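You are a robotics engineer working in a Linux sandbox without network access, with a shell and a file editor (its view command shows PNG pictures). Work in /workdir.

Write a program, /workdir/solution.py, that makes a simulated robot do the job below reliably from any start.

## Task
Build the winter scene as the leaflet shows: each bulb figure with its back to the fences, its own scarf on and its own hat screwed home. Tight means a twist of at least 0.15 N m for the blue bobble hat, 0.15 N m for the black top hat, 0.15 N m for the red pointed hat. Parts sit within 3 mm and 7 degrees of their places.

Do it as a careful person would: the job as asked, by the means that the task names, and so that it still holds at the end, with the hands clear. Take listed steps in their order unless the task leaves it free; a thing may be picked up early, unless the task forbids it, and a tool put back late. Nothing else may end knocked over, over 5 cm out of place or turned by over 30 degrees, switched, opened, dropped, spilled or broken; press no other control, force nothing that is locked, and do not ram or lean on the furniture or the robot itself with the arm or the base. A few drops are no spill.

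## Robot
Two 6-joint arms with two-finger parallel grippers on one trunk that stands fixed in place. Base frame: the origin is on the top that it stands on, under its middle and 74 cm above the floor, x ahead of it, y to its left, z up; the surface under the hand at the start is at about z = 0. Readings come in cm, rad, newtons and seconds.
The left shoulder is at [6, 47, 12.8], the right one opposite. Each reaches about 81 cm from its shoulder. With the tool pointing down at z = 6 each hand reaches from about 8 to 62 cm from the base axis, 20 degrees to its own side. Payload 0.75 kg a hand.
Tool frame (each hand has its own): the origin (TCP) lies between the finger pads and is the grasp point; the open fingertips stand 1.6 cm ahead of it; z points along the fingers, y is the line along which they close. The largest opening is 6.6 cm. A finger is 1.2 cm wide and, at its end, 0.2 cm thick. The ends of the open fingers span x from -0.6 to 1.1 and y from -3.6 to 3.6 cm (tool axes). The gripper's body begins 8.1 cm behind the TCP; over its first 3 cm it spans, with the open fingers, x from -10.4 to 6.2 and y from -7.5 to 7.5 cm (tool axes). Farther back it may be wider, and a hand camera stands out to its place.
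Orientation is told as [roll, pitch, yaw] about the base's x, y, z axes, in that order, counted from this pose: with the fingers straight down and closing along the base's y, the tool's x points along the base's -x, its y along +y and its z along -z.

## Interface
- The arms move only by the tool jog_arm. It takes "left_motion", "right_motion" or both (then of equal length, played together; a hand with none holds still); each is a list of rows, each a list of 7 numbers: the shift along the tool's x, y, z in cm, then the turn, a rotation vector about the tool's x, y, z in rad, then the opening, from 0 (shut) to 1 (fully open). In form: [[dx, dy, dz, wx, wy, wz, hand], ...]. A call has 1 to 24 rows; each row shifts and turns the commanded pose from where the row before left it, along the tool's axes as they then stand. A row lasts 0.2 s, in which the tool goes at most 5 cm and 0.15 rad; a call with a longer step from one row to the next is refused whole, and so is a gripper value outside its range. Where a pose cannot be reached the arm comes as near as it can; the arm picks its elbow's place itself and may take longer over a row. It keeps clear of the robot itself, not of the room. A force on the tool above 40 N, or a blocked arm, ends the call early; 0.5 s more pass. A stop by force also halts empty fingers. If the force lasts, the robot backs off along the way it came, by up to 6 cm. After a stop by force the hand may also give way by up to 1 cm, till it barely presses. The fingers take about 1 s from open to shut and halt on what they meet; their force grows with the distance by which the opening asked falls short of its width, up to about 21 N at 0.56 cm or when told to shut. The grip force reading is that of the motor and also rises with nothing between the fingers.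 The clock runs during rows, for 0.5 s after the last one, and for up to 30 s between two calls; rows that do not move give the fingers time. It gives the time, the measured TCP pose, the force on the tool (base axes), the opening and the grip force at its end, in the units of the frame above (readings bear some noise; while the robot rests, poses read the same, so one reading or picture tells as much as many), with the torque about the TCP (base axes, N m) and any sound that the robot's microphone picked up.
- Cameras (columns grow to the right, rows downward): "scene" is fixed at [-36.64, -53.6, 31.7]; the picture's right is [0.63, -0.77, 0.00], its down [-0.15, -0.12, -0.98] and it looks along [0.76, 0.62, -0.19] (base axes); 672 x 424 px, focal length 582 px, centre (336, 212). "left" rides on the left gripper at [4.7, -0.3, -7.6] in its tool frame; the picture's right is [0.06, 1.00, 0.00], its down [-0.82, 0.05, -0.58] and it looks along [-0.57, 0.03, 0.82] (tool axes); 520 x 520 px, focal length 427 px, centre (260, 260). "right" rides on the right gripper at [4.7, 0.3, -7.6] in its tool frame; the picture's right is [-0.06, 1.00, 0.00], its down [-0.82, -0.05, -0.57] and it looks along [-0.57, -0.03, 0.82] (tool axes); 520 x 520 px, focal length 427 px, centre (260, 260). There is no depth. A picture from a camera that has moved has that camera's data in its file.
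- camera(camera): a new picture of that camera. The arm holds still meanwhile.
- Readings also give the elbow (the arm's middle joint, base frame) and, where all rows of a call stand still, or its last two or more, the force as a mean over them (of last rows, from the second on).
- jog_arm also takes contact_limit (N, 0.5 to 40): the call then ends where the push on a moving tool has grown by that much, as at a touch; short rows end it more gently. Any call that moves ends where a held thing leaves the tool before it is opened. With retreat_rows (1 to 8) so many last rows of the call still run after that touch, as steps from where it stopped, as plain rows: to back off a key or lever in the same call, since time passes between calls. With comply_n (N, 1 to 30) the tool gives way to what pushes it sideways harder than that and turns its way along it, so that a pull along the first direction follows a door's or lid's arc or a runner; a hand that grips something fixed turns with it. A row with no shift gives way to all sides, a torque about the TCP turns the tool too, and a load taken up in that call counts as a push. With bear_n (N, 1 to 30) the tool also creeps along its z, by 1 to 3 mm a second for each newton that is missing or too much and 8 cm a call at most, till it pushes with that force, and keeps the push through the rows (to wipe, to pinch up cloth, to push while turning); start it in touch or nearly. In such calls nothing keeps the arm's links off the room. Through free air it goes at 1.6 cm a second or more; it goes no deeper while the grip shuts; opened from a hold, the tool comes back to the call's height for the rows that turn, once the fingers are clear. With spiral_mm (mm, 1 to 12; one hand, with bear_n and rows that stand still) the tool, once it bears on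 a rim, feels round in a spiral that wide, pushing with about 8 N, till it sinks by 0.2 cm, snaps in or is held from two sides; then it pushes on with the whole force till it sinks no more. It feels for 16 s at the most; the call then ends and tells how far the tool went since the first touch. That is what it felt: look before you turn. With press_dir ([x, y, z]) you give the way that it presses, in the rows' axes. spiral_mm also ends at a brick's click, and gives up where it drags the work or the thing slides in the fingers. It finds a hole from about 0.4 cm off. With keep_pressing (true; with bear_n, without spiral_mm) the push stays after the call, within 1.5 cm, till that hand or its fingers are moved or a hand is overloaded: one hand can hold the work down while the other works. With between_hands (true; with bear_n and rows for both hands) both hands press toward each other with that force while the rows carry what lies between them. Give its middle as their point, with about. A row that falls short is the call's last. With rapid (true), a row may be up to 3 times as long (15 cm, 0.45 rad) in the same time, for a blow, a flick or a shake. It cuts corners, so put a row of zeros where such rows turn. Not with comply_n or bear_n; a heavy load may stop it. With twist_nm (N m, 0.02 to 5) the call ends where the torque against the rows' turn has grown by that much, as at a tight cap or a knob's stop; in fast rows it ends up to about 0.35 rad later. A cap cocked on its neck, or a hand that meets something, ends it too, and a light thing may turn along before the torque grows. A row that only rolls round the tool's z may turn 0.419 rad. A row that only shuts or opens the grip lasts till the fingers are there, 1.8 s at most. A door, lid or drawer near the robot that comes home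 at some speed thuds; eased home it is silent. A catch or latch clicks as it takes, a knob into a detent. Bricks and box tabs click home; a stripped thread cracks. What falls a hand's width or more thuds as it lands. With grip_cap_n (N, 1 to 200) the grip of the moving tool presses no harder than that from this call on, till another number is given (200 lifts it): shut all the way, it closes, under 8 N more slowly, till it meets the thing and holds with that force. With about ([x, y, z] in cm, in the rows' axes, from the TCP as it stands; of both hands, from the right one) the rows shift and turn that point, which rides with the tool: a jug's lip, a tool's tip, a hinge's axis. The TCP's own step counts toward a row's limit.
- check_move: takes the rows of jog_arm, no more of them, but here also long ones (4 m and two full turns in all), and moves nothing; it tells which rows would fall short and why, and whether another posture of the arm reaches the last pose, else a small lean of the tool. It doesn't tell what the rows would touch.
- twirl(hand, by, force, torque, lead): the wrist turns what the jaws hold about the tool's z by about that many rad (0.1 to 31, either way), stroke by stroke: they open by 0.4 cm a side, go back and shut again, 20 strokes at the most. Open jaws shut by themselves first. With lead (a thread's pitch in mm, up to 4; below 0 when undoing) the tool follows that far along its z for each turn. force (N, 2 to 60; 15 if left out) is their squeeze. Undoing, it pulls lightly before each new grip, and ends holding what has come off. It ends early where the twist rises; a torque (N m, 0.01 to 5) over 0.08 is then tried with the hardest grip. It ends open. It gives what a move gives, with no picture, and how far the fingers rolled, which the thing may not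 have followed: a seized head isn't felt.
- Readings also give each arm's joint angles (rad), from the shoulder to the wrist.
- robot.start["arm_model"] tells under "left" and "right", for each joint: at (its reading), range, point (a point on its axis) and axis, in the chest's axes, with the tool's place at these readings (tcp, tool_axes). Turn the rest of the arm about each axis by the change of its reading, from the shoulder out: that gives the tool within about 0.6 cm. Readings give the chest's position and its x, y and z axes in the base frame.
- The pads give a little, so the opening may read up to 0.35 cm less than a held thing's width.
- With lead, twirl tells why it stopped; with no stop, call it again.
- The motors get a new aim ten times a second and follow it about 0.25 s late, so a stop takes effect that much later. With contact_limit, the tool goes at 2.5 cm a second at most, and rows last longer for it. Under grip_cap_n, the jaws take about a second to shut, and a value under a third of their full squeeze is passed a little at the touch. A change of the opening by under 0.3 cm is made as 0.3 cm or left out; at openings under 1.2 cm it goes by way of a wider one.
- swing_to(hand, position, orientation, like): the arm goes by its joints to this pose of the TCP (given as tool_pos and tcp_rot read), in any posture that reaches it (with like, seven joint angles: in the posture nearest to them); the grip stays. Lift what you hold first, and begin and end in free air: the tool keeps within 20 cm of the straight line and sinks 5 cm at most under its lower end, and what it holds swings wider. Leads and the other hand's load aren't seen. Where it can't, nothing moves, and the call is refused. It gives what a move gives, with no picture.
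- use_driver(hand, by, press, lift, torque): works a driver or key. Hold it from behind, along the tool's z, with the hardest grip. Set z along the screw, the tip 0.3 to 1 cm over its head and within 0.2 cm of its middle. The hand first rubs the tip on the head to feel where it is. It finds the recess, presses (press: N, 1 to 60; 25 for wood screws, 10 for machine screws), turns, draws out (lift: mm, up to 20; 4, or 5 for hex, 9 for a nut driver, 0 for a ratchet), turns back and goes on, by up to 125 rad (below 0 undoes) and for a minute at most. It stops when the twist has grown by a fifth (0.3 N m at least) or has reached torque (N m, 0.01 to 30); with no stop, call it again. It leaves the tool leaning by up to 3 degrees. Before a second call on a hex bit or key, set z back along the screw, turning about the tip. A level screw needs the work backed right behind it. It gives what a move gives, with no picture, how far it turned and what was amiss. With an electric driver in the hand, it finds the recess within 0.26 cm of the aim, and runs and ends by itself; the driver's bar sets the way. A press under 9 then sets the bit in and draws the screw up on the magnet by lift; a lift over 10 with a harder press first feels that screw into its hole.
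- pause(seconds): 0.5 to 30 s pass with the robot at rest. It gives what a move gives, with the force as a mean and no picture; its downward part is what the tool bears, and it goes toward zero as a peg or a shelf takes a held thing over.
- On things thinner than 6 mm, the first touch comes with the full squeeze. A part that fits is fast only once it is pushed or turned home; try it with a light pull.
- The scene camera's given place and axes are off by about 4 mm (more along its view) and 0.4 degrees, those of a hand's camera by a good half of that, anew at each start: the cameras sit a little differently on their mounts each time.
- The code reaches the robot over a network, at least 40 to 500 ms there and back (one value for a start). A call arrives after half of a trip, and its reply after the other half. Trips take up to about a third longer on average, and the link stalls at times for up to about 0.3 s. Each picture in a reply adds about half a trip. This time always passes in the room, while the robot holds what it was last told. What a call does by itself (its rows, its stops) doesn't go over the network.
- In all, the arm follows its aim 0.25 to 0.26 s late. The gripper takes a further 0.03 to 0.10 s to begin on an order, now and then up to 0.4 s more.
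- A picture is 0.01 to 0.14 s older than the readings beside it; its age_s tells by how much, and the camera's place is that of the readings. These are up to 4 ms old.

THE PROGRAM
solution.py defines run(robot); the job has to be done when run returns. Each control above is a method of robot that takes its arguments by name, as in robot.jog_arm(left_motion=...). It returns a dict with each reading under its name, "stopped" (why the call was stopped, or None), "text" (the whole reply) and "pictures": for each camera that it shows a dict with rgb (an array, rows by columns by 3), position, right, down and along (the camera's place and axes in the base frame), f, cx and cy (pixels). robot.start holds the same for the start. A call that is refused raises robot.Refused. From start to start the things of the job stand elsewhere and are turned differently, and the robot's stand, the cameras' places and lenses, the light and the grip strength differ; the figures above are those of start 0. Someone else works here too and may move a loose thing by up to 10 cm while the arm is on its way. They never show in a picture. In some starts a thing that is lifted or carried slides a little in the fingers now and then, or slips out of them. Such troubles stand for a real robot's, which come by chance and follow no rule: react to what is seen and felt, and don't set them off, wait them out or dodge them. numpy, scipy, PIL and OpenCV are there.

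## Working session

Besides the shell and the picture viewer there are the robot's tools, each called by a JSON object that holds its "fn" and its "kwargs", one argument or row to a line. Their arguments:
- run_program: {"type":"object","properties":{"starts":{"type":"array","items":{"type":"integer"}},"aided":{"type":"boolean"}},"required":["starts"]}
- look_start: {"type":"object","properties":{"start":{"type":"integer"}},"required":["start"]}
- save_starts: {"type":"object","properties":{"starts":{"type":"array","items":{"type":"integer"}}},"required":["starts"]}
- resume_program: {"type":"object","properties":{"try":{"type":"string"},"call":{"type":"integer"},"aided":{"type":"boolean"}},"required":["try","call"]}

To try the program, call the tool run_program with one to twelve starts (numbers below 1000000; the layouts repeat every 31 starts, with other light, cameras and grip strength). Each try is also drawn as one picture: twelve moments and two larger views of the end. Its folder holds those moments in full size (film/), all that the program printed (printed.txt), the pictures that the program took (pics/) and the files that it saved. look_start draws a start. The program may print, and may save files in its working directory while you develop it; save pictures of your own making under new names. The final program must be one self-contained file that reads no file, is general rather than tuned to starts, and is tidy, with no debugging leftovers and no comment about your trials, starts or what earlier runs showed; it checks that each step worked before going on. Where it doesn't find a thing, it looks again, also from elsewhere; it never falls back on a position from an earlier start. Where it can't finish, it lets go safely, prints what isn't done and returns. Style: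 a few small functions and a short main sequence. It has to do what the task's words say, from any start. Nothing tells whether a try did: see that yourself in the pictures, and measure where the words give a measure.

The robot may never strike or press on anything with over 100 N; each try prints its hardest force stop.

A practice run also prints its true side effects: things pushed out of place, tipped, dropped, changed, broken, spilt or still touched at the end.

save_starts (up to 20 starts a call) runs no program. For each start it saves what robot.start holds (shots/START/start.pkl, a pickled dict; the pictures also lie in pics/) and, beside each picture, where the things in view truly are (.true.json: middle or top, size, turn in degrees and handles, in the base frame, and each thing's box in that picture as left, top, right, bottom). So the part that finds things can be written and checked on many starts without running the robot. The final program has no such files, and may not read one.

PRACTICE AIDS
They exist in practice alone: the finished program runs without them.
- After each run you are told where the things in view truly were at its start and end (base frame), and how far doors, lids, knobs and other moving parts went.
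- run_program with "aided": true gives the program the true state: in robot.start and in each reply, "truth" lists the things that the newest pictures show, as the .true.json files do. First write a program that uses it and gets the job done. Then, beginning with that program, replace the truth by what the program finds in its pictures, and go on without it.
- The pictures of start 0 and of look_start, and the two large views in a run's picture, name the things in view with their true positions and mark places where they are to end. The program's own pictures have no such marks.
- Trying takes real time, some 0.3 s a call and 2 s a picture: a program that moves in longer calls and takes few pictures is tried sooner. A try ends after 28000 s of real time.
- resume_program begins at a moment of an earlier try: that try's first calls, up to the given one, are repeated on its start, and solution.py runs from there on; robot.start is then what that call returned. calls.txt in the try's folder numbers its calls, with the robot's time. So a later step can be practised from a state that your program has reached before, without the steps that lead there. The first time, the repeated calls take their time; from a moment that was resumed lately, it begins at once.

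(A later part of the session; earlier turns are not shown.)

{"fn": "resume_program", "kwargs": {
  "try": "096_start242",
  "call": 615,
  "aided": true
}}

```text
start 242: the program ran to its end; ended at 2072 s after 316 calls; force stops 0; side effects: none; picture: runs/097_start242/film.png
truly, at the start (base frame, cm): pale blue plaque middle [32.0, 8.0, 0.9], turned 163.0 degrees; penguin bulb middle [44.3, 37.4, 6.6], turned -94.0 degrees; yellow scarf ring middle [31.0, -30.3, 2.0], turned 90.0 degrees; snowman bulb middle [43.9, 29.9, 6.6], turned -4.0 degrees; red scarf ring middle [31.0, -14.7, 2.0], turned 90.0 degrees; elf bulb middle [44.8, 44.9, 6.6], turned -94.0 degrees; purple scarf ring middle [31.0, -22.5, 2.0], turned 90.0 degrees; wooden fir tree middle [37.5, 43.2, 5.7], turned 73.0 degrees; craft stick fence middle [28.7, 44.4, 4.0], turned -94.0 degrees; wooden fir tree middle [32.7, 27.5, 5.7], turned -115.0 degrees; craft stick fence middle [28.0, 32.4, 4.0], turned -94.0 degrees; blue bobble hat middle [48.7, -30.6, 3.1], turned -66.0 degrees; black top hat middle [39.8, -31.5, 2.5], turned -37.0 degrees; red pointed hat middle [47.7, -19.9, 2.2], turned -94.0 degrees; hat board middle [37.0, -22.5, 0.8], turned -90.0 degrees; figure board middle [37.4, 37.9, 1.2], turned -94.0 degrees
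truly, at the end (base frame, cm): pale blue plaque middle [32.1, 8.0, 0.9], turned 162.0 degrees; penguin bulb middle [41.5, 7.9, 6.5], turned 160.0 degrees; yellow scarf ring middle [41.4, 7.9, 7.4], turned 74.0 degrees; snowman bulb middle [32.9, 10.7, 6.5], turned 161.0 degrees; red scarf ring middle [32.9, 10.7, 7.4], turned 82.0 degrees; elf bulb middle [24.3, 13.4, 6.5], turned 160.0 degrees; purple scarf ring middle [24.3, 13.5, 7.4], turned 81.0 degrees; wooden fir tree middle [37.5, 43.2, 5.7], turned 73.0 degrees; craft stick fence middle [28.7, 44.4, 4.0], turned -93.0 degrees; wooden fir tree middle [32.7, 27.5, 5.7], turned -115.0 degrees; craft stick fence middle [28.0, 32.4, 4.0], turned -93.0 degrees; blue bobble hat middle [41.5, 7.9, 12.4], turned -142.0 degrees; black top hat middle [32.9, 10.7, 11.8], turned 107.0 degrees; red pointed hat middle [24.3, 13.4, 13.2], turned 164.0 degrees; figure board middle [37.4, 37.9, 1.2], turned -93.0 degrees; yellow t-shirt middle [43.2, -46.9, 3.0], its own corners (two of the hem, then the upper outer ends) [[44.3, -50.1, 0.9], [45.0, -47.5, 0.1], [51.8, -41.1, 0.1], [33.2, -49.6, 0.2]], the middle of its top edge [41.5, -42.5, 0.2], 21% lying open
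```

```bash
cd /workdir; grep -E "CURVE|turned|Trying|Error" runs/097_start242/out.txt | cut -c1-130
```

```text
 1601   turned 1.06 of 1.92 -> 12.5 left True [' w3.35 tq0.12', '! w3.32 tq-0.07']
 1601   CURVE seated q6 0.297 tq -0.06 w 6.32 gf 0 [ 1.  -0.6  1.5] hat 122.0 fig 161.0 rel 321.0
 1604   CURVE back q6 0.996 tq -0.05 w 6.32 gf 0 [ 1.2 -2.1  1.2] hat 122.0 fig 161.0 rel 321.0
 1607   CURVE shut q6 1.001 tq 0.02 w 3.46 gf 33 [ 0.8 -1.6  0.6] hat 122.0 fig 161.0 rel 321.0
 1610   CURVE 0 q6 0.987 tq 0.27 w 3.46 gf 33 [ 3.  -4.6  4. ] hat 121.0 fig 160.0 rel 321.0
 1612   CURVE 1 q6 0.961 tq 0.26 w 3.46 gf 33 [ 2.9 -4.2  1.9] hat 119.0 fig 160.0 rel 319.0
 1615   CURVE 2 q6 0.928 tq 0.30 w 3.46 gf 33 [-1.6  1.2 -0.3] hat 117.0 fig 160.0 rel 317.0
 1617   CURVE 3 q6 0.896 tq 0.35 w 3.46 gf 33 [ 2.9 -4.3  1.7] hat 116.0 fig 160.0 rel 316.0
 1619   CURVE 4 q6 0.868 tq 0.34 w 3.46 gf 33 [ 0.4 -0.6  2.3] hat 114.0 fig 160.0 rel 314.0
 1622   CURVE 5 q6 0.834 tq 0.37 w 3.46 gf 33 [ 3.4 -5.2  4.3] hat 112.0 fig 160.0 rel 312.0
 1624   CURVE 6 q6 0.809 tq 0.38 w 3.48 gf 32 [-0.7 -0.8  0.4] hat 111.0 fig 160.0 rel 311.0
 1626   CURVE 7 q6 0.777 tq 0.35 w 3.48 gf 33 [ 0.3 -0.9  0.4] hat 109.0 fig 160.0 rel 309.0
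 1629   CURVE 8 q6 0.750 tq 0.41 w 3.48 gf 33 [-0.3  0.3  0.8] hat 108.0 fig 160.0 rel 308.0
 1631   CURVE 9 q6 0.721 tq 0.35 w 3.48 gf 33 [-2.3  3.9 -0.1] hat 106.0 fig 160.0 rel 306.0
 1634   CURVE 10 q6 0.699 tq 0.54 w 3.48 gf 33 [ 0.   0.3 -1.1] hat 105.0 fig 160.0 rel 305.0
 1636   CURVE 11 q6 0.661 tq 0.47 w 3.48 gf 33 [-0.2 -0.6 -0.1] hat 105.0 fig 160.0 rel 305.0
 1638   CURVE 12 q6 0.634 tq 0.43 w 3.48 gf 33 [ 2.8 -4.3  2.5] hat 105.0 fig 160.0 rel 305.0
 1641   CURVE 13 q6 0.598 tq 0.36 w 3.48 gf 33 [ 2.5 -4.5  3.2] hat 105.0 fig 160.0 rel 305.0
 1645   CURVE loosened q6 0.921 tq -0.07 w 4.08 gf 0 [ 1.9 -2.9  1. ] hat 106.0 fig 160.0 rel 306.0
 1650   CURVE back q6 0.996 tq -0.07 w 6.37 gf 0 [-2.2  3.7 -0.8] hat 106.0 fig 160.0 rel 306.0
 1652   CURVE shut q6 0.998 tq 0.03 w 3.35 gf 32 [0.6 0.3 1.1] hat 106.0 fig 160.0 rel 306.0
 1655   CURVE 0 q6 0.982 tq 0.24 w 3.35 gf 34 [ 1.3 -1.1  1.9] hat 106.0 fig 160.0 rel 306.0
 1657   CURVE 1 q6 0.956 tq 0.34 w 3.32 gf 33 [ 0.5 -1.3  0.2] hat 105.0 fig 160.0 rel 305.0
 1660   CURVE 2 q6 0.930 tq 0.49 w 3.32 gf 32 [ 0.  -2.3  2.5] hat 105.0 fig 160.0 rel 305.0
 1662   CURVE 3 q6 0.907 tq 0.60 w 3.32 gf 32 [ 1.4 -3.9  3.1] hat 105.0 fig 159.0 rel 306.0
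 1664   CURVE 4 q6 0.873 tq 0.68 w 3.35 gf 33 [ 2.4 -4.6  3.2] hat 105.0 fig 159.0 rel 306.0
 1666   CURVE 5 q6 0.845 tq 0.71 w 3.35 gf 33 [-1.7  0.5  0.4] hat 105.0 fig 159.0 rel 306.0
 1669   CURVE 6 q6 0.812 tq 0.62 w 3.38 gf 33 [-2.   1.2  0.5] hat 105.0 fig 159.0 rel 306.0
 1671   CURVE 7 q6 0.782 tq 0.63 w 3.40 gf 33 [-0.2 -2.   2.3] hat 105.0 fig 159.0 rel 306.0
 1675   CURVE loosened q6 1.107 tq -0.04 w 4.00 gf 0 [ 0.9  1.3 -0.9] hat 107.0 fig 161.0 rel 306.0
 1936   turned 1.13 of 1.92 -> 12.6 left True [' w3.35 tq0.14', '! w3.35 tq-0.11']
 1936   CURVE seated q6 0.236 tq -0.11 w 6.35 gf 0 [0.8 0.  0. ] hat 179.0 fig 160.0 rel 19.0
 1939   CURVE back q6 0.998 tq -0.10 w 6.35 gf 0 [ 0.1  0.6 -0.1] hat 179.0 fig 160.0 rel 19.0
 1942   CURVE shut q6 1.008 tq -0.09 w 3.38 gf 33 [-0.1  1.9  0.6] hat 179.0 fig 160.0 rel 19.0
 1945   CURVE 0 q6 0.987 tq 0.28 w 3.35 gf 33 [ 0.1 -0.5  3.8] hat 178.0 fig 160.0 rel 18.0
 1948   CURVE 1 q6 0.970 tq 0.33 w 3.35 gf 32 [ 0.4 -1.4  3.5] hat 177.0 fig 160.0 rel 17.0
 1950   CURVE 2 q6 0.943 tq 0.31 w 3.35 gf 33 [-1.4  3.3 -0.2] hat 175.0 fig 160.0 rel 15.0
 1952   CURVE 3 q6 0.909 tq 0.33 w 3.35 gf 33 [-1.6  4.   0. ] hat 173.0 fig 159.0 rel 14.0
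 1955   CURVE 4 q6 0.871 tq 0.35 w 3.35 gf 33 [ 0.  -1.   2.2] hat 171.0 fig 159.0 rel 12.0
 1957   CURVE 5 q6 0.848 tq 0.40 w 3.35 gf 33 [-1.7  4.1 -0.2] hat 170.0 fig 159.0 rel 11.0
 1959   CURVE 6 q6 0.823 tq 0.37 w 3.35 gf 33 [-0.7  0.2  1.7] hat 168.0 fig 159.0 rel 9.0
 1961   CURVE 7 q6 0.790 tq 0.37 w 3.35 gf 33 [-1.5  2.1  0.5] hat 166.0 fig 159.0 rel 7.0
 1964   CURVE 8 q6 0.757 tq 0.37 w 3.35 gf 33 [-1.3  2.6  0.1] hat 164.0 fig 159.0 rel 5.0
 1966   CURVE 9 q6 0.732 tq 0.57 w 3.35 gf 33 [-1.8  1.5  0.3] hat 163.0 fig 159.0 rel 4.0
 1968   CURVE 10 q6 0.708 tq 0.58 w 3.38 gf 32 [ 3.  -3.9  3.6] hat 163.0 fig 159.0 rel 4.0
 1971   CURVE 11 q6 0.682 tq 0.61 w 3.40 gf 33 [-2.   1.6  2.2] hat 163.0 fig 159.0 rel 4.0
 1973   CURVE 12 q6 0.648 tq 0.55 w 3.40 gf 32 [-1.4  0.6  1.3] hat 163.0 fig 159.0 rel 4.0
 1976   CURVE 13 q6 0.617 tq 0.55 w 3.43 gf 33 [-1.1  0.3  0.7] hat 163.0 fig 159.0 rel 4.0
 1980   CURVE loosened q6 0.932 tq -0.12 w 4.02 gf 0 [-1.   1.6 -1.1] hat 165.0 fig 161.0 rel 4.0
 1985   CURVE back q6 1.004 tq -0.05 w 6.32 gf 0 [ 1.2  0.6 -0.5] hat 165.0 fig 161.0 rel 4.0
 1987   CURVE shut q6 1.006 tq -0.07 w 3.35 gf 33 [-0.5  1.3  0.2] hat 169.0 fig 165.0 rel 4.0
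 1991   CURVE 0 q6 0.980 tq 0.04 w 3.35 gf 33 [-0.1  0.4 -0.3] hat 168.0 fig 163.0 rel 5.0
 1993   CURVE 1 q6 0.950 tq 0.10 w 3.35 gf 33 [ 1.5 -2.1  2. ] hat 166.0 fig 161.0 rel 5.0
 1996   CURVE 2 q6 0.917 tq 0.11 w 3.35 gf 33 [-0.2 -0.4  0. ] hat 164.0 fig 160.0 rel 4.0
 1998   CURVE 3 q6 0.903 tq 0.22 w 3.35 gf 33 [-0.8  1.8  0.1] hat 164.0 fig 160.0 rel 4.0
 2000   CURVE 4 q6 0.873 tq 0.27 w 3.35 gf 33 [ 1.1 -2.6  2. ] hat 164.0 fig 159.0 rel 5.0
 2002   CURVE 5 q6 0.846 tq 0.35 w 3.32 gf 32 [ 0.1 -1.   0.3] hat 163.0 fig 159.0 rel 4.0
 2005   CURVE 6 q6 0.826 tq 0.52 w 3.32 gf 33 [ 1.6 -3.8  0.8] hat 163.0 fig 159.0 rel 4.0
 2007   CURVE 7 q6 0.790 tq 0.59 w 3.32 gf 32 [ 0.2 -2.3 -0.2] hat 163.0 fig 159.0 rel 4.0
 2012   CURVE loosened q6 1.114 tq -0.04 w 3.94 gf 0 [ 0.9 -0.4 -1.4] hat 164.0 fig 160.0 rel 4.0
```

```bash
cd /workdir && ls && ls src exp && wc -l src/*.py
```

```text
_b.py
_c.py
_e.py
_l.py
_p1.py
_p_new.txt
_p_old.txt
_pa.txt
_pb.txt
_q1.py
_r1.py
_s.py
_t.py
_w.txt
_y.py
build.sh
cal
chk.py
ctx.sh
data
dev.py
ed.py
exp
keep_grip
mont.py
old
pics
rep.sh
rl.py
runs
shots
solution.py
src
start0
tab.py
tab2.py
v
exp:
aim.py
base0.py
base1.py
c1.py
c2.py
corner.py
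curve.py
dbg.py
drop.py
e1.py
e2.py
e3.py
e4.py
e5.py
emod.py
f1.py
f2.py
f3.py
f4.py
h.py
log.py
m.py
m1.py
m2.py
m3.py
m4.py
mend.py
o1.py
o2.py
o3.py
o4.py
o5.py
o6.py
p1.py
p2.py
peek.py
pfit.py
pk.py
q1.py
q2.py
r.py
r1.py
rect.py
release.py
sight.pkl
t1.py
t2.py
t3.py
t4.py
t5.py
t6.py
t_close.py
t_fr.py
tight.py

src:
a_geom.py
b_shapes.py
c_models.py
d_arm.py
e_view.py
f_move.py
g_find.py
h_job.py
j_plan.py
k_see.py
l_hands.py
z_main.py
   181 src/a_geom.py
   196 src/b_shapes.py
    99 src/c_models.py
   149 src/d_arm.py
   268 src/e_view.py
   176 src/f_move.py
   230 src/g_find.py
   204 src/h_job.py
   249 src/j_plan.py
   212 src/k_see.py
   287 src/l_hands.py
   118 src/z_main.py
  2369 total
```

```bash
cd /workdir && cat src/l_hands.py
```

```text
# ---------------------------------------------------------------- taking and placing

def draw_off(arm, thing, grip):
    """Opens the fingers and draws them off the thing; slowly, since it may cling to a pad."""
    arm.set_opening(thing.jaws_for(grip, arm.tool @ grip))
    glide(arm, arm.chain.tool(postures_for(arm, thing, arm.tool @ grip, grip)[2]), 0.3)


def loosen(arm, roll):
    """Opens the fingers a little and rolls them: a tip that has dug into a hat would take it along, but it slips out sideways."""
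    arm.set_opening(arm.width + 0.6)
    arm.jog([np.array([0, 0, roll / 7, 0, 0, 0])] * 7)


def roomier_roll(scene, arm, angle):
    """The roll of the hand by this angle, one way or the other, that leaves it more room."""
    def room(roll):
        q = arm.q + [0, 0, 0, 0, 0, arm.chain.sign * roll]
        return min(gap_between(arm.pieces(q)[:1], scene.around(arm.load)), 20 * arm.chain.slack(q))

    return max(angle, -angle, key=room)


def let_go(arm):
    """Leaves the held thing where it is."""
    arm.relax()
    thing, arm.load = arm.load, None
    thing.pose, thing.face_seen = arm.tool @ arm.grip, False
    draw_off(arm, thing, arm.grip)


def approach(scene, arm, thing, start, grip, rise=0.0):
    """Brings the open fingers before a thing whose pose counts as start; returns that pose as the hand then sees it."""
    turn = inv(thing.pose) @ start
    *later, off = postures_for(arm, thing, start, grip, rise)
    arm.set_opening(thing.jaws_for(grip, start))
    go_to(scene, arm, off, later)
    if thing is not scene.plaque:
        last_look(scene, arm, thing)
    return thing.pose @ turn


def take_hold(arm, thing, start, grip):
    """Brings the fingers round the thing and shuts them; returns the grip that they then have."""
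    T = start @ inv(grip)
    if length((arm.tool - T)[:3, 3]) < 1 or ease_to(arm, T):
        edge_to(arm, T)
        miss = step_between(arm.tool, T)
        arm.set_opening(0)
        if abs(arm.width - thing.width_in(grip)) < 0.45:
            return nudged(np.eye(4), miss * [0, 1, 0, 1, 0, 1]) @ grip
    draw_off(arm, thing, grip)
    raise Trouble(f"the fingers have missed the {thing.name}")


def grasp(scene, arm, thing, start, grip, rise=0.0):
    return take_hold(arm, thing, approach(scene, arm, thing, start, grip, rise), grip)


def pick_up(scene, thing, move):
    arm, lift = move.arm, lift_for(thing)
    arm.grip, arm.load = grasp(scene, arm, thing, move.start, move.grip, lift), thing
    glide(arm, shift(z=lift) @ arm.tool, 0.6)


def hand_over(scene, give, take):
    """Passes the held thing from one hand to the other."""
    giver, taker, thing = give.arm, take.arm, give.arm.load
    go_to(scene, giver, giver.chain.solve(give.end @ inv(give.grip)))
    sight_load(scene, giver)
    ease_to(giver, give.end @ inv(giver.grip), (1, 1))
    thing.pose = giver.tool @ giver.grip
    grip = grasp(scene, taker, thing, thing.pose @ inv(give.end) @ take.start, take.grip)
    let_go(giver)
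    taker.grip, taker.load = grip, thing
    taker.check_load()


def height_over(arm, place):
    return (arm.tool @ arm.grip)[2, 3] - place[2, 3]


def line_up(arm, goal, within):
    """Lowers the held thing through the air, over and over, until it comes to rest this near the goal.

    Sticky joints land a little differently each time; after a steady descent they go on straight.
    """
    outward = unit((goal[:3, 3] - arm.chain.shoulder) * [1, 1, 0])
    sideways, stick = np.cross(UP, outward), FRICTION_LAG[0] * length(goal[:3, 3] - arm.chain.shoulder)
    for attempt in range(14):
        here = arm.tool @ arm.grip
        miss, turn = goal[:3, 3] - here[:3, 3], rot_vector(goal[:3, :3] @ here[:3, :3].T)
        askew = length(turn * [1, 1, 1.6]) > 0.9 * DEG + within / 10
        if attempt and length(miss * [1, 1, 0.35]) < within * (1 + attempt / 12) and not askew:
            return
        if askew:
            turned = pose(rot(turn) @ arm.aim[:3, :3], arm.aim[:3, 3] + np.cross(turn, arm.tool[:3, 3] - here[:3, 3]) + UP)
            arm.jog(arm.steps_through([arm.motors.solve(turned)], 1))
        swing = not attempt or askew or abs(miss @ sideways) > 0.6 * within
        miss = miss * (1 if attempt < 2 else 0.7) - (0 if swing else (miss @ sideways) * sideways) - askew * UP
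        rows = zip((1.2, 1.5, 1.5, 1.5, 1.25, 1, 0.75, 0.5, 0.25, 0), (0, -2, -2, -0.5, 1, 1, 0, 0, 0, 0))
        if not arm.slide([miss + up * UP + swing * side * stick * sideways for up, side in rows]):
            raise Trouble(f"the {arm.side} arm does not bring the {arm.load.name} over its place")


def sink(arm, depth, slack):
    """Lowers the tool in small steps; returns whether it went down this far without being held up."""
    top = arm.tool[2, 3]
    for asked in itertools.count(0.2, 0.2):
        arm.slide([-0.1 * UP, -0.2 * UP])
        gone = top - arm.tool[2, 3]
        if gone > depth or asked - gone > slack:
            return gone > depth


def press_home(arm, place):
    """Lowers the held thing till it bears lightly on something; returns whether it has got to the place."""
    sink(arm, height_over(arm, place) + 0.4, 0.5)
    return height_over(arm, place) < (0.75 if arm.load.thread else 0.3)


def enter(arm, place, attempt):
    """Takes the held thing from over its place into the mouth of it; returns whether it has gone in."""
    thing = arm.load
    if not (thing.snug or thing.thread):
        return ease_to(arm, place @ shift(z=thing.depth + 0.3) @ inv(arm.grip), (1,)) and \
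            ease_to(arm, place @ shift(z=1.5) @ inv(arm.grip))
    aside = 0.04 * max(attempt - 1, 0) ** 0.5 * rot_z(2.4 * attempt)[:, 0]
    line_up(arm, place @ shift(*aside[:2], thing.depth + 0.3), 0.045 if thing.snug else 0.08)
    sunk = sink(arm, height_over(arm, place) - thing.depth + 0.3, 0.45)
    return sunk or (thing.thread > 0 and height_over(arm, place) < thing.depth - 0.15)


def postures_at(arm, place):
    """The postures in which the held thing goes into a place, unless it lies in the fingers so that the wrist cannot turn it there."""
    postures = postures_for(arm, arm.load, place, arm.grip, rise_for(arm.load))
    if abs(postures[0, 5]) > arm.chain.high[5] - 0.02:
        raise Trouble(f"the {arm.load.name} has to be taken anew")
    return postures


def put_in(scene, arm, spot):
    """Puts the held thing into its place, given in its base's frame; where it is held up, it is raised and measured again.

    If a hat then takes its figure along, the hand is left holding that.
    """
    thing, rise = arm.load, rise_for(arm.load)
    follow_plaque(scene)
    at, over, off = postures_at(arm, thing.base.pose @ spot)
    go_to(scene, arm, over, (at, off))
    for attempt in range(10):
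        ease_to(arm, thing.base.pose @ spot @ shift(z=thing.depth + 0.6 * (rise - thing.depth)) @ inv(arm.grip), (1,))
        sight_load(scene, arm, thing.base)
        place = thing.base.pose @ spot
        postures_at(arm, place)
        if enter(arm, place, attempt) and press_home(arm, place):
            break
        way = rise - height_over(arm, place) + 0.5
        arm.slide([UP * height for height in np.linspace(0, way, 5)[1:]])
        if thing.thread and has_come_along(scene, arm):
            arm.load, arm.grip = thing.base, arm.grip @ inv(spot)
            scene.join(thing, arm.tool @ arm.grip)
            return
    else:
        raise Trouble(f"the {thing.name} does not go into its place")
    if thing.thread or thing.bare:
        loosen(arm, roomier_roll(scene, arm, 0.28))
    let_go(arm)
    thing.pose, thing.caught = place, thing.thread > 0


def set_upright(scene, thing):
    """Rights a part that leans in its place, without lifting it out."""
    move = plan_moves(scene, thing)[0]
    arm = move.arm
    arm.grip, arm.load = grasp(scene, arm, thing, move.start, move.grip), thing
    ease_to(arm, thing.nearest_place(move.start) @ inv(arm.grip), (1, 1))
    let_go(arm)


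def set_down(scene, arm, rest):
    """Sets the held thing down on the table."""
    at, over, off = postures_for(arm, arm.load, rest, arm.grip, 2.6)
    go_to(scene, arm, over, (at, off))
    with suppress(Unseen):
        sight_load(scene, arm)
    rest = rest @ pose(rot_z(heading(inv(rest) @ arm.tool @ arm.grip)))
    if not ease_to(arm, shift(z=0.4) @ rest @ inv(arm.grip), (0.5, 1)):
        raise Trouble(f"the {arm.load.name} does not get down to the table")
    press_home(arm, rest)
    let_go(arm)


def put_away(scene, arm):
    """Sets down what the arm holds wherever there is room for it, or else where it is."""
    thing = arm.load
    thing.pose = arm.tool @ arm.grip
    ways = (Holds(arm, thing, ends, [arm.grip], 2.6, scene.around(thing), 0.2)
            for lying in (not thing.stands, thing.stands) for ends in rests(scene, thing, lying))
    for holds in itertools.islice((holds for holds in ways if holds.best()[0] < np.inf), 3):
        with suppress(Trouble):
            set_down(scene, arm, holds.pose_for(0))
        if not arm.load:
            return
    sink(arm, 30, 0.8)
    let_go(arm)


def shift_plaque(scene):
    """Where the arms reach the plaque badly, slides it a little, pinched at the front of its middle pocket."""
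    follow_plaque(scene)
    plaque, goal = scene.plaque, better_plaque_pose(scene)
    if goal is None:
        return
    grips = [plaque.pinches[0].grip(turn, pitch) for turn, pitch in grid((0, 180), (0, -20, 20)) * DEG]
    holds = [[Holds(arm, plaque, [T], grips, 0, scene.around(plaque)) for T in (plaque.pose, goal)] for arm in scene.arms]
    cost, arm, grip = min(((here.best(g)[0] + there.best(g)[0], here.arm, grip) for here, there in holds
                           for g, grip in enumerate(grips)), key=lambda option: option[0])
    if cost < np.inf:
        grip = grasp(scene, arm, plaque, plaque.pose, grip)
        free_sag = arm.sag.copy()
        for _ in range(2):
            glide(arm, goal @ inv(grip), 0.4, still=1)
            arm.learn()
        arm.sag = free_sag
        arm.relax()
        plaque.pose = flattened(arm.tool @ grip)
        draw_off(arm, plaque, grip)


# ---------------------------------------------------------------- screwing

STROKE = 1.92
SEATED, ENOUGH, TIGHT = 0.09, 0.17, 0.21  # N m; not far above, the fingers slip round a hat and lever it aside


def screwing_hold(scene, hat):
    """The arm and the grip with which the hat is best turned from straight above, through a whole stroke."""
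    options, place = [], shift(*hat.places()[0][:3, 3])
    for arm in scene.arms:
        outward = np.arctan2(*(hat.middle - arm.chain.shoulder)[1::-1])
        grips = [hat.pinches[0].grip(outward + share * STROKE) for share in (0.5, 0.25, 0, -0.25, -0.5)]
        holds = Holds(arm, hat, [place], grips, hat.sunk - hat.thread, scene.around(hat), 0)
        options.append((max(holds.best(g)[0] for g in range(len(grips))), arm, grips[0]))
    cost, arm, grip = min(options, key=lambda option: option[0])
    if cost == np.inf:
        raise Trouble(f"no hand reaches the {hat.name} from above")
    return arm, grip


def stroke(arm, hat, grip, angle, twist):
    """Takes the hat anew, turns it by the angle and lets go; returns whether the twist has ended the stroke early."""
    start = pose(rot_z(-STROKE * (angle < 0)), hat.pose[:3, 3])
    back = step_between(arm.tool, start @ inv(grip))
    arm.jog([back * [0, 0, 0.125, 0, 0, 0]] * 8)
    take_hold(arm, hat, start, grip)
    if arm.lead[2] > 0:  # while it rolls, the hand creeps up to its aim and would take the figure along
        arm.slide([-arm.lead * UP])
    before, sunk = arm.tool, hat.sunk
    arm.jog([np.array([0, 0, 1, 0, 0, PITCH]) * angle / 24] * 24, twist_nm=twist)
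    held_fast = "torque" in (arm.link.reply["stopped"] or "")
    hat.turned += step_between(before, arm.tool)[2]
    hat.pose = shift(z=sunk - hat.sunk) @ hat.pose
    if arm.width < 0.8 * hat.width_in(grip):
        arm.slide([UP * height for height in np.linspace(0.5, 7, 14)])
        raise Trouble(f"the fingers have slipped off the {hat.name}")
    loosen(arm, -0.35 * np.sign(angle))
    arm.set_opening(hat.jaws_for(grip, hat.pose))
    return held_fast


def screw_home(scene, hat):
    """Screws the hat on, quickly down to its seat and then slowly till it is tight. One that jams early is undone."""
    arm, grip = screwing_hold(scene, hat)
    approach(scene, arm, hat, shift(*hat.pose[:3, 3]), grip)
    whole, fast = hat.thread / PITCH, False
    while not fast and hat.turned < 2 * whole:
        fast = stroke(arm, hat, grip, STROKE, SEATED) and any(stroke(arm, hat, grip, 0.42, twist) for twist in (TIGHT, TIGHT, ENOUGH))
    hat.placed, hat.tight = False, fast and hat.turned > 0.8 * whole
    for _ in range(0 if hat.tight else 1 + int(min(hat.turned, whole) / STROKE)):
        stroke(arm, hat, grip, -STROKE, 2 * TIGHT)
    draw_off(arm, hat, grip)
    if not hat.tight:
        hat.turned = 0.0
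        raise Trouble(f"the {hat.name} has not taken its thread")
```

```bash
cd /workdir && cat src/d_arm.py; cat exp/tight.py; cat exp/curve.py
```

```text
# ---------------------------------------------------------------- arm

OPENING = 6.6
FRICTION_LAG = np.array([0.3, 0.55, 0.6, 0.25, 0.25, 0.45]) * DEG
ERROR_SPREAD = np.r_[np.array([0.8, 0.3, 0.35, 3, 1.5, 3.5, 0.17, 0.17, 0.17]) * DEG, 0.17, 0.17, 0.17,
                     0.3 * DEG, 0.3 * DEG, 0.3, 0.3, 0.1]


class Link:
    """The robot, and its newest readings of both arms."""

    def __init__(self, robot):
        self.robot, self.start, self.reply = robot, robot.start, robot.start

    def call(self, control, **arguments):
        self.reply = getattr(self.robot, control)(**arguments)
        return self.reply


class Arm:
    """One arm. Its aim and readings are in the motors' terms; all other poses are true ones, that is, calibrated."""

    def __init__(self, link, side):
        self.link, self.side = link, side
        self.motors, self.chain = (Chain(link.start["arm_model"][side], np.array(link.start["chest position"]))
                                   for _ in range(2))
        self.foot = ARM_BASE, shift(*self.chain.shoulder[:2])
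        self.mount = self.lens = inv(self.read_pose()) @ camera_pose(link.start["pictures"][side])
        self.errors = np.zeros(len(ERROR_SPREAD))
        self.sag, self.way = np.zeros(6), np.zeros(6)
        self.aim, self.opening = self.read_pose(), min(self.width, OPENING)
        self.load = self.grip = self.table_colour = None
        self.booked = []  # postures that the other arm has to leave room for

    def read(self, name):
        return np.array(self.link.reply[f"{self.side}_{name}"])

    def read_pose(self):
        return pose(Rotation.from_euler("xyz", self.read("tcp_rot")).as_matrix() @ FINGERS_DOWN,
                    self.read("tool_pos"))

    @property
    def width(self):
        return float(self.read("grip_width"))

    @property
    def q(self):
        return self.motors.solve(self.read_pose())

    @property
    def tool(self):
        return self.chain.tool(self.q)

    @property
    def lead(self):
        """How far the aim lies from where it would hold the tool still."""
        return (self.aim - self.motors.tool(self.q + self.sag))[:3, 3]

    def assume(self, errors):
        """Takes these joint offsets and errors of the camera's mount and of the arm's stand as true."""
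        self.errors, self.chain.offsets, self.lens = errors, errors[:6], nudged(self.mount, errors[6:12])
        self.chain.stand = nudged(shift(*self.chain.shoulder), np.insert(errors[12:], 2, 0))

    def pieces(self, q=None, width=None):
        """The shapes and poses of the hand, the limbs and what the hand holds."""
        elbow, wrist, tool = self.chain.links(self.q if q is None else q)
        limbs = [(LIMB, pose(axes_along(b - a), a)) for a, b in ((self.chain.shoulder, elbow), (elbow, wrist))]
        load = [(self.load.shape, tool @ self.grip)] if self.load else []
        return hand_pieces(tool, self.width if width is None else width) + limbs + load

    def jog(self, steps, **options):
        """Plays steps of the aim (turn, shift); returns whether they all ran as asked."""
        for first in range(0, len(steps), 24):
            part = steps[first:first + 24]
            rows = [[*map(float, s[3:]), *map(float, s[:3]), self.opening / OPENING] for s in part]
            reply = self.link.call("jog_arm", **{f"{self.side}_motion": rows}, **options)
            for step in part:
                self.aim = nudged(self.aim, step)
            cut_short = reply["stopped"] or "out of reach" in reply["text"]
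            if cut_short:
                self.forget_aim()
            self.check_load()
            if cut_short:
                return False
        return True

    def check_load(self):
        thing, reported = self.load, "left the tool" in (self.link.reply["stopped"] or "")
        if thing and not self.opening and (reported or self.width < 0.55 * thing.width_in(self.grip)):
            thing.pose, self.load = self.tool @ self.grip, None
            thing.lose()
            raise Dropped(f"the {thing.name} has slipped out of the fingers")

    def forget_aim(self):
        self.aim = self.read_pose()
        self.sag, self.way = np.zeros(6), np.zeros(6)

    def steps_through(self, aims, pace):
        """Row steps that take the aim through these joint angles, none longer than the pace; short ones at full stretch."""
        steps, here = [], self.aim
        start = self.motors.solve(here)
        for end in aims:
            longest = min(pace, 0.3 + 16 * (min(start[2], end[2]) - self.motors.crook) ** 2)
            for count in itertools.count(1):
                poses = [here] + [self.motors.tool(start + (end - start) * (k + 1) / count) for k in range(count)]
                leg = np.array([step_between(a, b) for a, b in zip(poses, poses[1:])])
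                if length(leg[:, :3]).max() < 0.145 and length(leg[:, 3:]).max() < longest:
                    break
            steps += list(leg)
            start, here = end, poses[-1]
        return steps

    def aim_for(self, q):
        """The aim that holds the joints at q: it leads by what friction and weight take."""
        return q + self.sag + self.way * FRICTION_LAG

    def follow(self, path, pace=3.5, still=0, **options):
        """Follows a path of joint angles."""
        before, aims = self.q, []
        for q in path:
            moving = np.abs(q - before) > 0.15 * DEG
            self.way = np.where(moving, np.sign(q - before), self.way)
            aims.append(self.aim_for(q))
            before = np.where(moving, q, before)
        return self.jog(self.steps_through(aims, pace) + [np.zeros(6)] * still, **options)

    def learn(self, share=0.7):
        """Notes how far the joints have come to rest from their aim, in free air."""
        self.sag += share * (self.motors.solve(self.aim) - self.aim_for(self.q))

    def relax(self):
        """Brings the aim back to where the arm is, so that it presses on nothing."""
        self.way = np.zeros(6)
        self.follow([self.q])

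    def slide(self, offsets, **options):
        """Shifts the aim, a row for each of these offsets from where it is now; the hand keeps its direction."""
        steps = np.diff([np.zeros(3), *offsets], axis=0) @ self.aim[:3, :3]
        return self.jog([np.r_[0, 0, 0, step] for step in steps], **options)

    def set_opening(self, width, **options):
        self.opening = float(np.clip(width, 0, OPENING))
        self.jog([np.zeros(6)], **options)

    def picture(self):
        shot = self.link.robot.camera(camera=self.side)["pictures"][self.side]
        return View(self, shot)

_verdict=verdict
def verdict(sc):
    _verdict(sc)
    def ang(h):
        inspect(sc,h);T=ST['truth']
        g=lambda th:next(L[-1]['yaw'] for k,L in T.items() if key_of(th) in k and 'hat board' not in k)
        return g(h)-g(h.base)
    for h in sc.steps[2]:
        try:
            if not h.done:continue
            a=ang(h);arm,grip=screwing_hold(sc,h);approach(sc,arm,h,shift(*h.pose[:3,3]),grip)
            r=stroke(arm,h,grip,0.42,0.15);draw_off(arm,h,grip);b=ang(h)
            P('TIGHTCHECK',h.name,arm.side,r,'further deg',wrap(a-b,360))
        except Exception as e:P('TIGHTCHECK failed',h.name,repr(e))
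    free_hands(sc)

def yaws(sc,arm,h):
    T=sc.link.robot.camera(camera=arm.side)['truth'];g=lambda T,th:next((t['yaw'] for t in T if key_of(th) in t['name'] and 'board' not in t['name']),None)
    if g(T,h.base) is None or g(T,h) is None:T=T+sc.link.robot.camera(camera='scene')['truth']
    a,b=g(T,h),g(T,h.base)
    return 'hat %s fig %s rel %s'%(a,b,None if None in(a,b) else (a-b)%360)
def st(sc,arm,h,tag):P('CURVE',tag,'q6 %.3f tq %.2f w %.2f gf %.0f'%(arm.q[5],arm.read('ft_torque')[2],arm.width,arm.read('grip_force')),arm.read('force'),yaws(sc,arm,h))
def screw_home(scene,hat):
    arm,grip=screwing_hold(scene,hat);approach(scene,arm,hat,shift(*hat.pose[:3,3]),grip)
    while not stroke(arm,hat,grip,STROKE,SEATED):pass
    st(scene,arm,hat,'seated')
    for rep in range(2):
        start=pose(p=hat.pose[:3,3]);back=step_between(arm.tool,start@inv(grip));arm.jog([back*[0,0,.125,0,0,0]]*8)
        st(scene,arm,hat,'back');take_hold(arm,hat,start,grip);st(scene,arm,hat,'shut')
        if arm.lead[2]>0:arm.slide([-arm.lead*UP])
        for k in range(14 if rep==0 else 8):
            arm.jog([np.array([0,0,.015,0,0,0])]*2+[np.zeros(6)]*2);st(scene,arm,hat,k)
            if arm.width<3:break
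        loosen(arm,-.35);st(scene,arm,hat,'loosened');arm.set_opening(hat.jaws_for(grip,hat.pose))
    hat.placed,hat.tight=False,True;hat.turned=12.6;draw_off(arm,hat,grip)
```

```bash
cd /workdir && grep -h CURVE runs/097*/out.txt | head -60; grep -h TIGHTCHECK runs/09[56]*/out.txt | sort | uniq -c | sort -rn | head -40
```

```text
 1601   CURVE seated q6 0.297 tq -0.06 w 6.32 gf 0 [ 1.  -0.6  1.5] hat 122.0 fig 161.0 rel 321.0
 1604   CURVE back q6 0.996 tq -0.05 w 6.32 gf 0 [ 1.2 -2.1  1.2] hat 122.0 fig 161.0 rel 321.0
 1607   CURVE shut q6 1.001 tq 0.02 w 3.46 gf 33 [ 0.8 -1.6  0.6] hat 122.0 fig 161.0 rel 321.0
 1610   CURVE 0 q6 0.987 tq 0.27 w 3.46 gf 33 [ 3.  -4.6  4. ] hat 121.0 fig 160.0 rel 321.0
 1612   CURVE 1 q6 0.961 tq 0.26 w 3.46 gf 33 [ 2.9 -4.2  1.9] hat 119.0 fig 160.0 rel 319.0
 1615   CURVE 2 q6 0.928 tq 0.30 w 3.46 gf 33 [-1.6  1.2 -0.3] hat 117.0 fig 160.0 rel 317.0
 1617   CURVE 3 q6 0.896 tq 0.35 w 3.46 gf 33 [ 2.9 -4.3  1.7] hat 116.0 fig 160.0 rel 316.0
 1619   CURVE 4 q6 0.868 tq 0.34 w 3.46 gf 33 [ 0.4 -0.6  2.3] hat 114.0 fig 160.0 rel 314.0
 1622   CURVE 5 q6 0.834 tq 0.37 w 3.46 gf 33 [ 3.4 -5.2  4.3] hat 112.0 fig 160.0 rel 312.0
 1624   CURVE 6 q6 0.809 tq 0.38 w 3.48 gf 32 [-0.7 -0.8  0.4] hat 111.0 fig 160.0 rel 311.0
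 1626   CURVE 7 q6 0.777 tq 0.35 w 3.48 gf 33 [ 0.3 -0.9  0.4] hat 109.0 fig 160.0 rel 309.0
 1629   CURVE 8 q6 0.750 tq 0.41 w 3.48 gf 33 [-0.3  0.3  0.8] hat 108.0 fig 160.0 rel 308.0
 1631   CURVE 9 q6 0.721 tq 0.35 w 3.48 gf 33 [-2.3  3.9 -0.1] hat 106.0 fig 160.0 rel 306.0
 1634   CURVE 10 q6 0.699 tq 0.54 w 3.48 gf 33 [ 0.   0.3 -1.1] hat 105.0 fig 160.0 rel 305.0
 1636   CURVE 11 q6 0.661 tq 0.47 w 3.48 gf 33 [-0.2 -0.6 -0.1] hat 105.0 fig 160.0 rel 305.0
 1638   CURVE 12 q6 0.634 tq 0.43 w 3.48 gf 33 [ 2.8 -4.3  2.5] hat 105.0 fig 160.0 rel 305.0
 1641   CURVE 13 q6 0.598 tq 0.36 w 3.48 gf 33 [ 2.5 -4.5  3.2] hat 105.0 fig 160.0 rel 305.0
 1645   CURVE loosened q6 0.921 tq -0.07 w 4.08 gf 0 [ 1.9 -2.9  1. ] hat 106.0 fig 160.0 rel 306.0
 1650   CURVE back q6 0.996 tq -0.07 w 6.37 gf 0 [-2.2  3.7 -0.8] hat 106.0 fig 160.0 rel 306.0
 1652   CURVE shut q6 0.998 tq 0.03 w 3.35 gf 32 [0.6 0.3 1.1] hat 106.0 fig 160.0 rel 306.0
 1655   CURVE 0 q6 0.982 tq 0.24 w 3.35 gf 34 [ 1.3 -1.1  1.9] hat 106.0 fig 160.0 rel 306.0
 1657   CURVE 1 q6 0.956 tq 0.34 w 3.32 gf 33 [ 0.5 -1.3  0.2] hat 105.0 fig 160.0 rel 305.0
 1660   CURVE 2 q6 0.930 tq 0.49 w 3.32 gf 32 [ 0.  -2.3  2.5] hat 105.0 fig 160.0 rel 305.0
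 1662   CURVE 3 q6 0.907 tq 0.60 w 3.32 gf 32 [ 1.4 -3.9  3.1] hat 105.0 fig 159.0 rel 306.0
 1664   CURVE 4 q6 0.873 tq 0.68 w 3.35 gf 33 [ 2.4 -4.6  3.2] hat 105.0 fig 159.0 rel 306.0
 1666   CURVE 5 q6 0.845 tq 0.71 w 3.35 gf 33 [-1.7  0.5  0.4] hat 105.0 fig 159.0 rel 306.0
 1669   CURVE 6 q6 0.812 tq 0.62 w 3.38 gf 33 [-2.   1.2  0.5] hat 105.0 fig 159.0 rel 306.0
 1671   CURVE 7 q6 0.782 tq 0.63 w 3.40 gf 33 [-0.2 -2.   2.3] hat 105.0 fig 159.0 rel 306.0
 1675   CURVE loosened q6 1.107 tq -0.04 w 4.00 gf 0 [ 0.9  1.3 -0.9] hat 107.0 fig 161.0 rel 306.0
 1936   CURVE seated q6 0.236 tq -0.11 w 6.35 gf 0 [0.8 0.  0. ] hat 179.0 fig 160.0 rel 19.0
 1939   CURVE back q6 0.998 tq -0.10 w 6.35 gf 0 [ 0.1  0.6 -0.1] hat 179.0 fig 160.0 rel 19.0
 1942   CURVE shut q6 1.008 tq -0.09 w 3.38 gf 33 [-0.1  1.9  0.6] hat 179.0 fig 160.0 rel 19.0
 1945   CURVE 0 q6 0.987 tq 0.28 w 3.35 gf 33 [ 0.1 -0.5  3.8] hat 178.0 fig 160.0 rel 18.0
 1948   CURVE 1 q6 0.970 tq 0.33 w 3.35 gf 32 [ 0.4 -1.4  3.5] hat 177.0 fig 160.0 rel 17.0
 1950   CURVE 2 q6 0.943 tq 0.31 w 3.35 gf 33 [-1.4  3.3 -0.2] hat 175.0 fig 160.0 rel 15.0
 1952   CURVE 3 q6 0.909 tq 0.33 w 3.35 gf 33 [-1.6  4.   0. ] hat 173.0 fig 159.0 rel 14.0
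 1955   CURVE 4 q6 0.871 tq 0.35 w 3.35 gf 33 [ 0.  -1.   2.2] hat 171.0 fig 159.0 rel 12.0
 1957   CURVE 5 q6 0.848 tq 0.40 w 3.35 gf 33 [-1.7  4.1 -0.2] hat 170.0 fig 159.0 rel 11.0
 1959   CURVE 6 q6 0.823 tq 0.37 w 3.35 gf 33 [-0.7  0.2  1.7] hat 168.0 fig 159.0 rel 9.0
 1961   CURVE 7 q6 0.790 tq 0.37 w 3.35 gf 33 [-1.5  2.1  0.5] hat 166.0 fig 159.0 rel 7.0
 1964   CURVE 8 q6 0.757 tq 0.37 w 3.35 gf 33 [-1.3  2.6  0.1] hat 164.0 fig 159.0 rel 5.0
 1966   CURVE 9 q6 0.732 tq 0.57 w 3.35 gf 33 [-1.8  1.5  0.3] hat 163.0 fig 159.0 rel 4.0
 1968   CURVE 10 q6 0.708 tq 0.58 w 3.38 gf 32 [ 3.  -3.9  3.6] hat 163.0 fig 159.0 rel 4.0
 1971   CURVE 11 q6 0.682 tq 0.61 w 3.40 gf 33 [-2.   1.6  2.2] hat 163.0 fig 159.0 rel 4.0
 1973   CURVE 12 q6 0.648 tq 0.55 w 3.40 gf 32 [-1.4  0.6  1.3] hat 163.0 fig 159.0 rel 4.0
 1976   CURVE 13 q6 0.617 tq 0.55 w 3.43 gf 33 [-1.1  0.3  0.7] hat 163.0 fig 159.0 rel 4.0
 1980   CURVE loosened q6 0.932 tq -0.12 w 4.02 gf 0 [-1.   1.6 -1.1] hat 165.0 fig 161.0 rel 4.0
 1985   CURVE back q6 1.004 tq -0.05 w 6.32 gf 0 [ 1.2  0.6 -0.5] hat 165.0 fig 161.0 rel 4.0
 1987   CURVE shut q6 1.006 tq -0.07 w 3.35 gf 33 [-0.5  1.3  0.2] hat 169.0 fig 165.0 rel 4.0
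 1991   CURVE 0 q6 0.980 tq 0.04 w 3.35 gf 33 [-0.1  0.4 -0.3] hat 168.0 fig 163.0 rel 5.0
 1993   CURVE 1 q6 0.950 tq 0.10 w 3.35 gf 33 [ 1.5 -2.1  2. ] hat 166.0 fig 161.0 rel 5.0
 1996   CURVE 2 q6 0.917 tq 0.11 w 3.35 gf 33 [-0.2 -0.4  0. ] hat 164.0 fig 160.0 rel 4.0
 1998   CURVE 3 q6 0.903 tq 0.22 w 3.35 gf 33 [-0.8  1.8  0.1] hat 164.0 fig 160.0 rel 4.0
 2000   CURVE 4 q6 0.873 tq 0.27 w 3.35 gf 33 [ 1.1 -2.6  2. ] hat 164.0 fig 159.0 rel 5.0
 2002   CURVE 5 q6 0.846 tq 0.35 w 3.32 gf 32 [ 0.1 -1.   0.3] hat 163.0 fig 159.0 rel 4.0
 2005   CURVE 6 q6 0.826 tq 0.52 w 3.32 gf 33 [ 1.6 -3.8  0.8] hat 163.0 fig 159.0 rel 4.0
 2007   CURVE 7 q6 0.790 tq 0.59 w 3.32 gf 32 [ 0.2 -2.3 -0.2] hat 163.0 fig 159.0 rel 4.0
 2012   CURVE loosened q6 1.114 tq -0.04 w 3.94 gf 0 [ 0.9 -0.4 -1.4] hat 164.0 fig 160.0 rel 4.0
      1  3298  TIGHTCHECK pointed hat left True further deg -1.0
      1  3248  TIGHTCHECK top hat left True further deg -1.0
      1  3196  TIGHTCHECK bobble hat left True further deg 0.0
      1  2926  TIGHTCHECK pointed hat right True further deg 0.0
      1  2898  TIGHTCHECK pointed hat right True further deg 3.0
      1  2879  TIGHTCHECK top hat right True further deg 5.0
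      1  2852  TIGHTCHECK top hat right True further deg 0.0
      1  2819  TIGHTCHECK bobble hat left True further deg 1.0
      1  2815  TIGHTCHECK pointed hat left True further deg -1.0
      1  2797  TIGHTCHECK bobble hat left True further deg 2.0
      1  2764  TIGHTCHECK top hat left True further deg 2.0
      1  2727  TIGHTCHECK pointed hat left True further deg 2.0
      1  2720  TIGHTCHECK bobble hat left True further deg 1.0
      1  2686  TIGHTCHECK pointed hat left True further deg 1.0
      1  2674  TIGHTCHECK top hat left True further deg 0.0
      1  2651  TIGHTCHECK pointed hat left True further deg 0.0
      1  2633  TIGHTCHECK top hat left True further deg 0.0
      1  2632  TIGHTCHECK bobble hat left True further deg 2.0
      1  2614  TIGHTCHECK pointed hat left True further deg 6.0
      1  2602  TIGHTCHECK top hat left True further deg 0.0
      1  2579  TIGHTCHECK bobble hat left True further deg 0.0
      1  2559  TIGHTCHECK bobble hat left True further deg 0.0
      1  2557  TIGHTCHECK top hat left True further deg 6.0
      1  2537  TIGHTCHECK pointed hat left True further deg 0.0
      1  2509  TIGHTCHECK bobble hat left True further deg -1.0
      1  2490  TIGHTCHECK top hat left True further deg 1.0
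      1  2457  TIGHTCHECK pointed hat left True further deg 1.0
      1  2445  TIGHTCHECK bobble hat left False further deg 0.0
      1  2408  TIGHTCHECK top hat left True further deg -1.0
      1  2365  TIGHTCHECK bobble hat left True further deg 0.0
      1  2248  TIGHTCHECK pointed hat left True further deg 2.0
      1  2246  TIGHTCHECK pointed hat left True further deg 1.0
      1  2205  TIGHTCHECK top hat left True further deg 0.0
      1  2200  TIGHTCHECK top hat left True further deg 0.0
      1  2160  TIGHTCHECK bobble hat left True further deg 0.0
      1  2142  TIGHTCHECK bobble hat right True further deg -1.0
```

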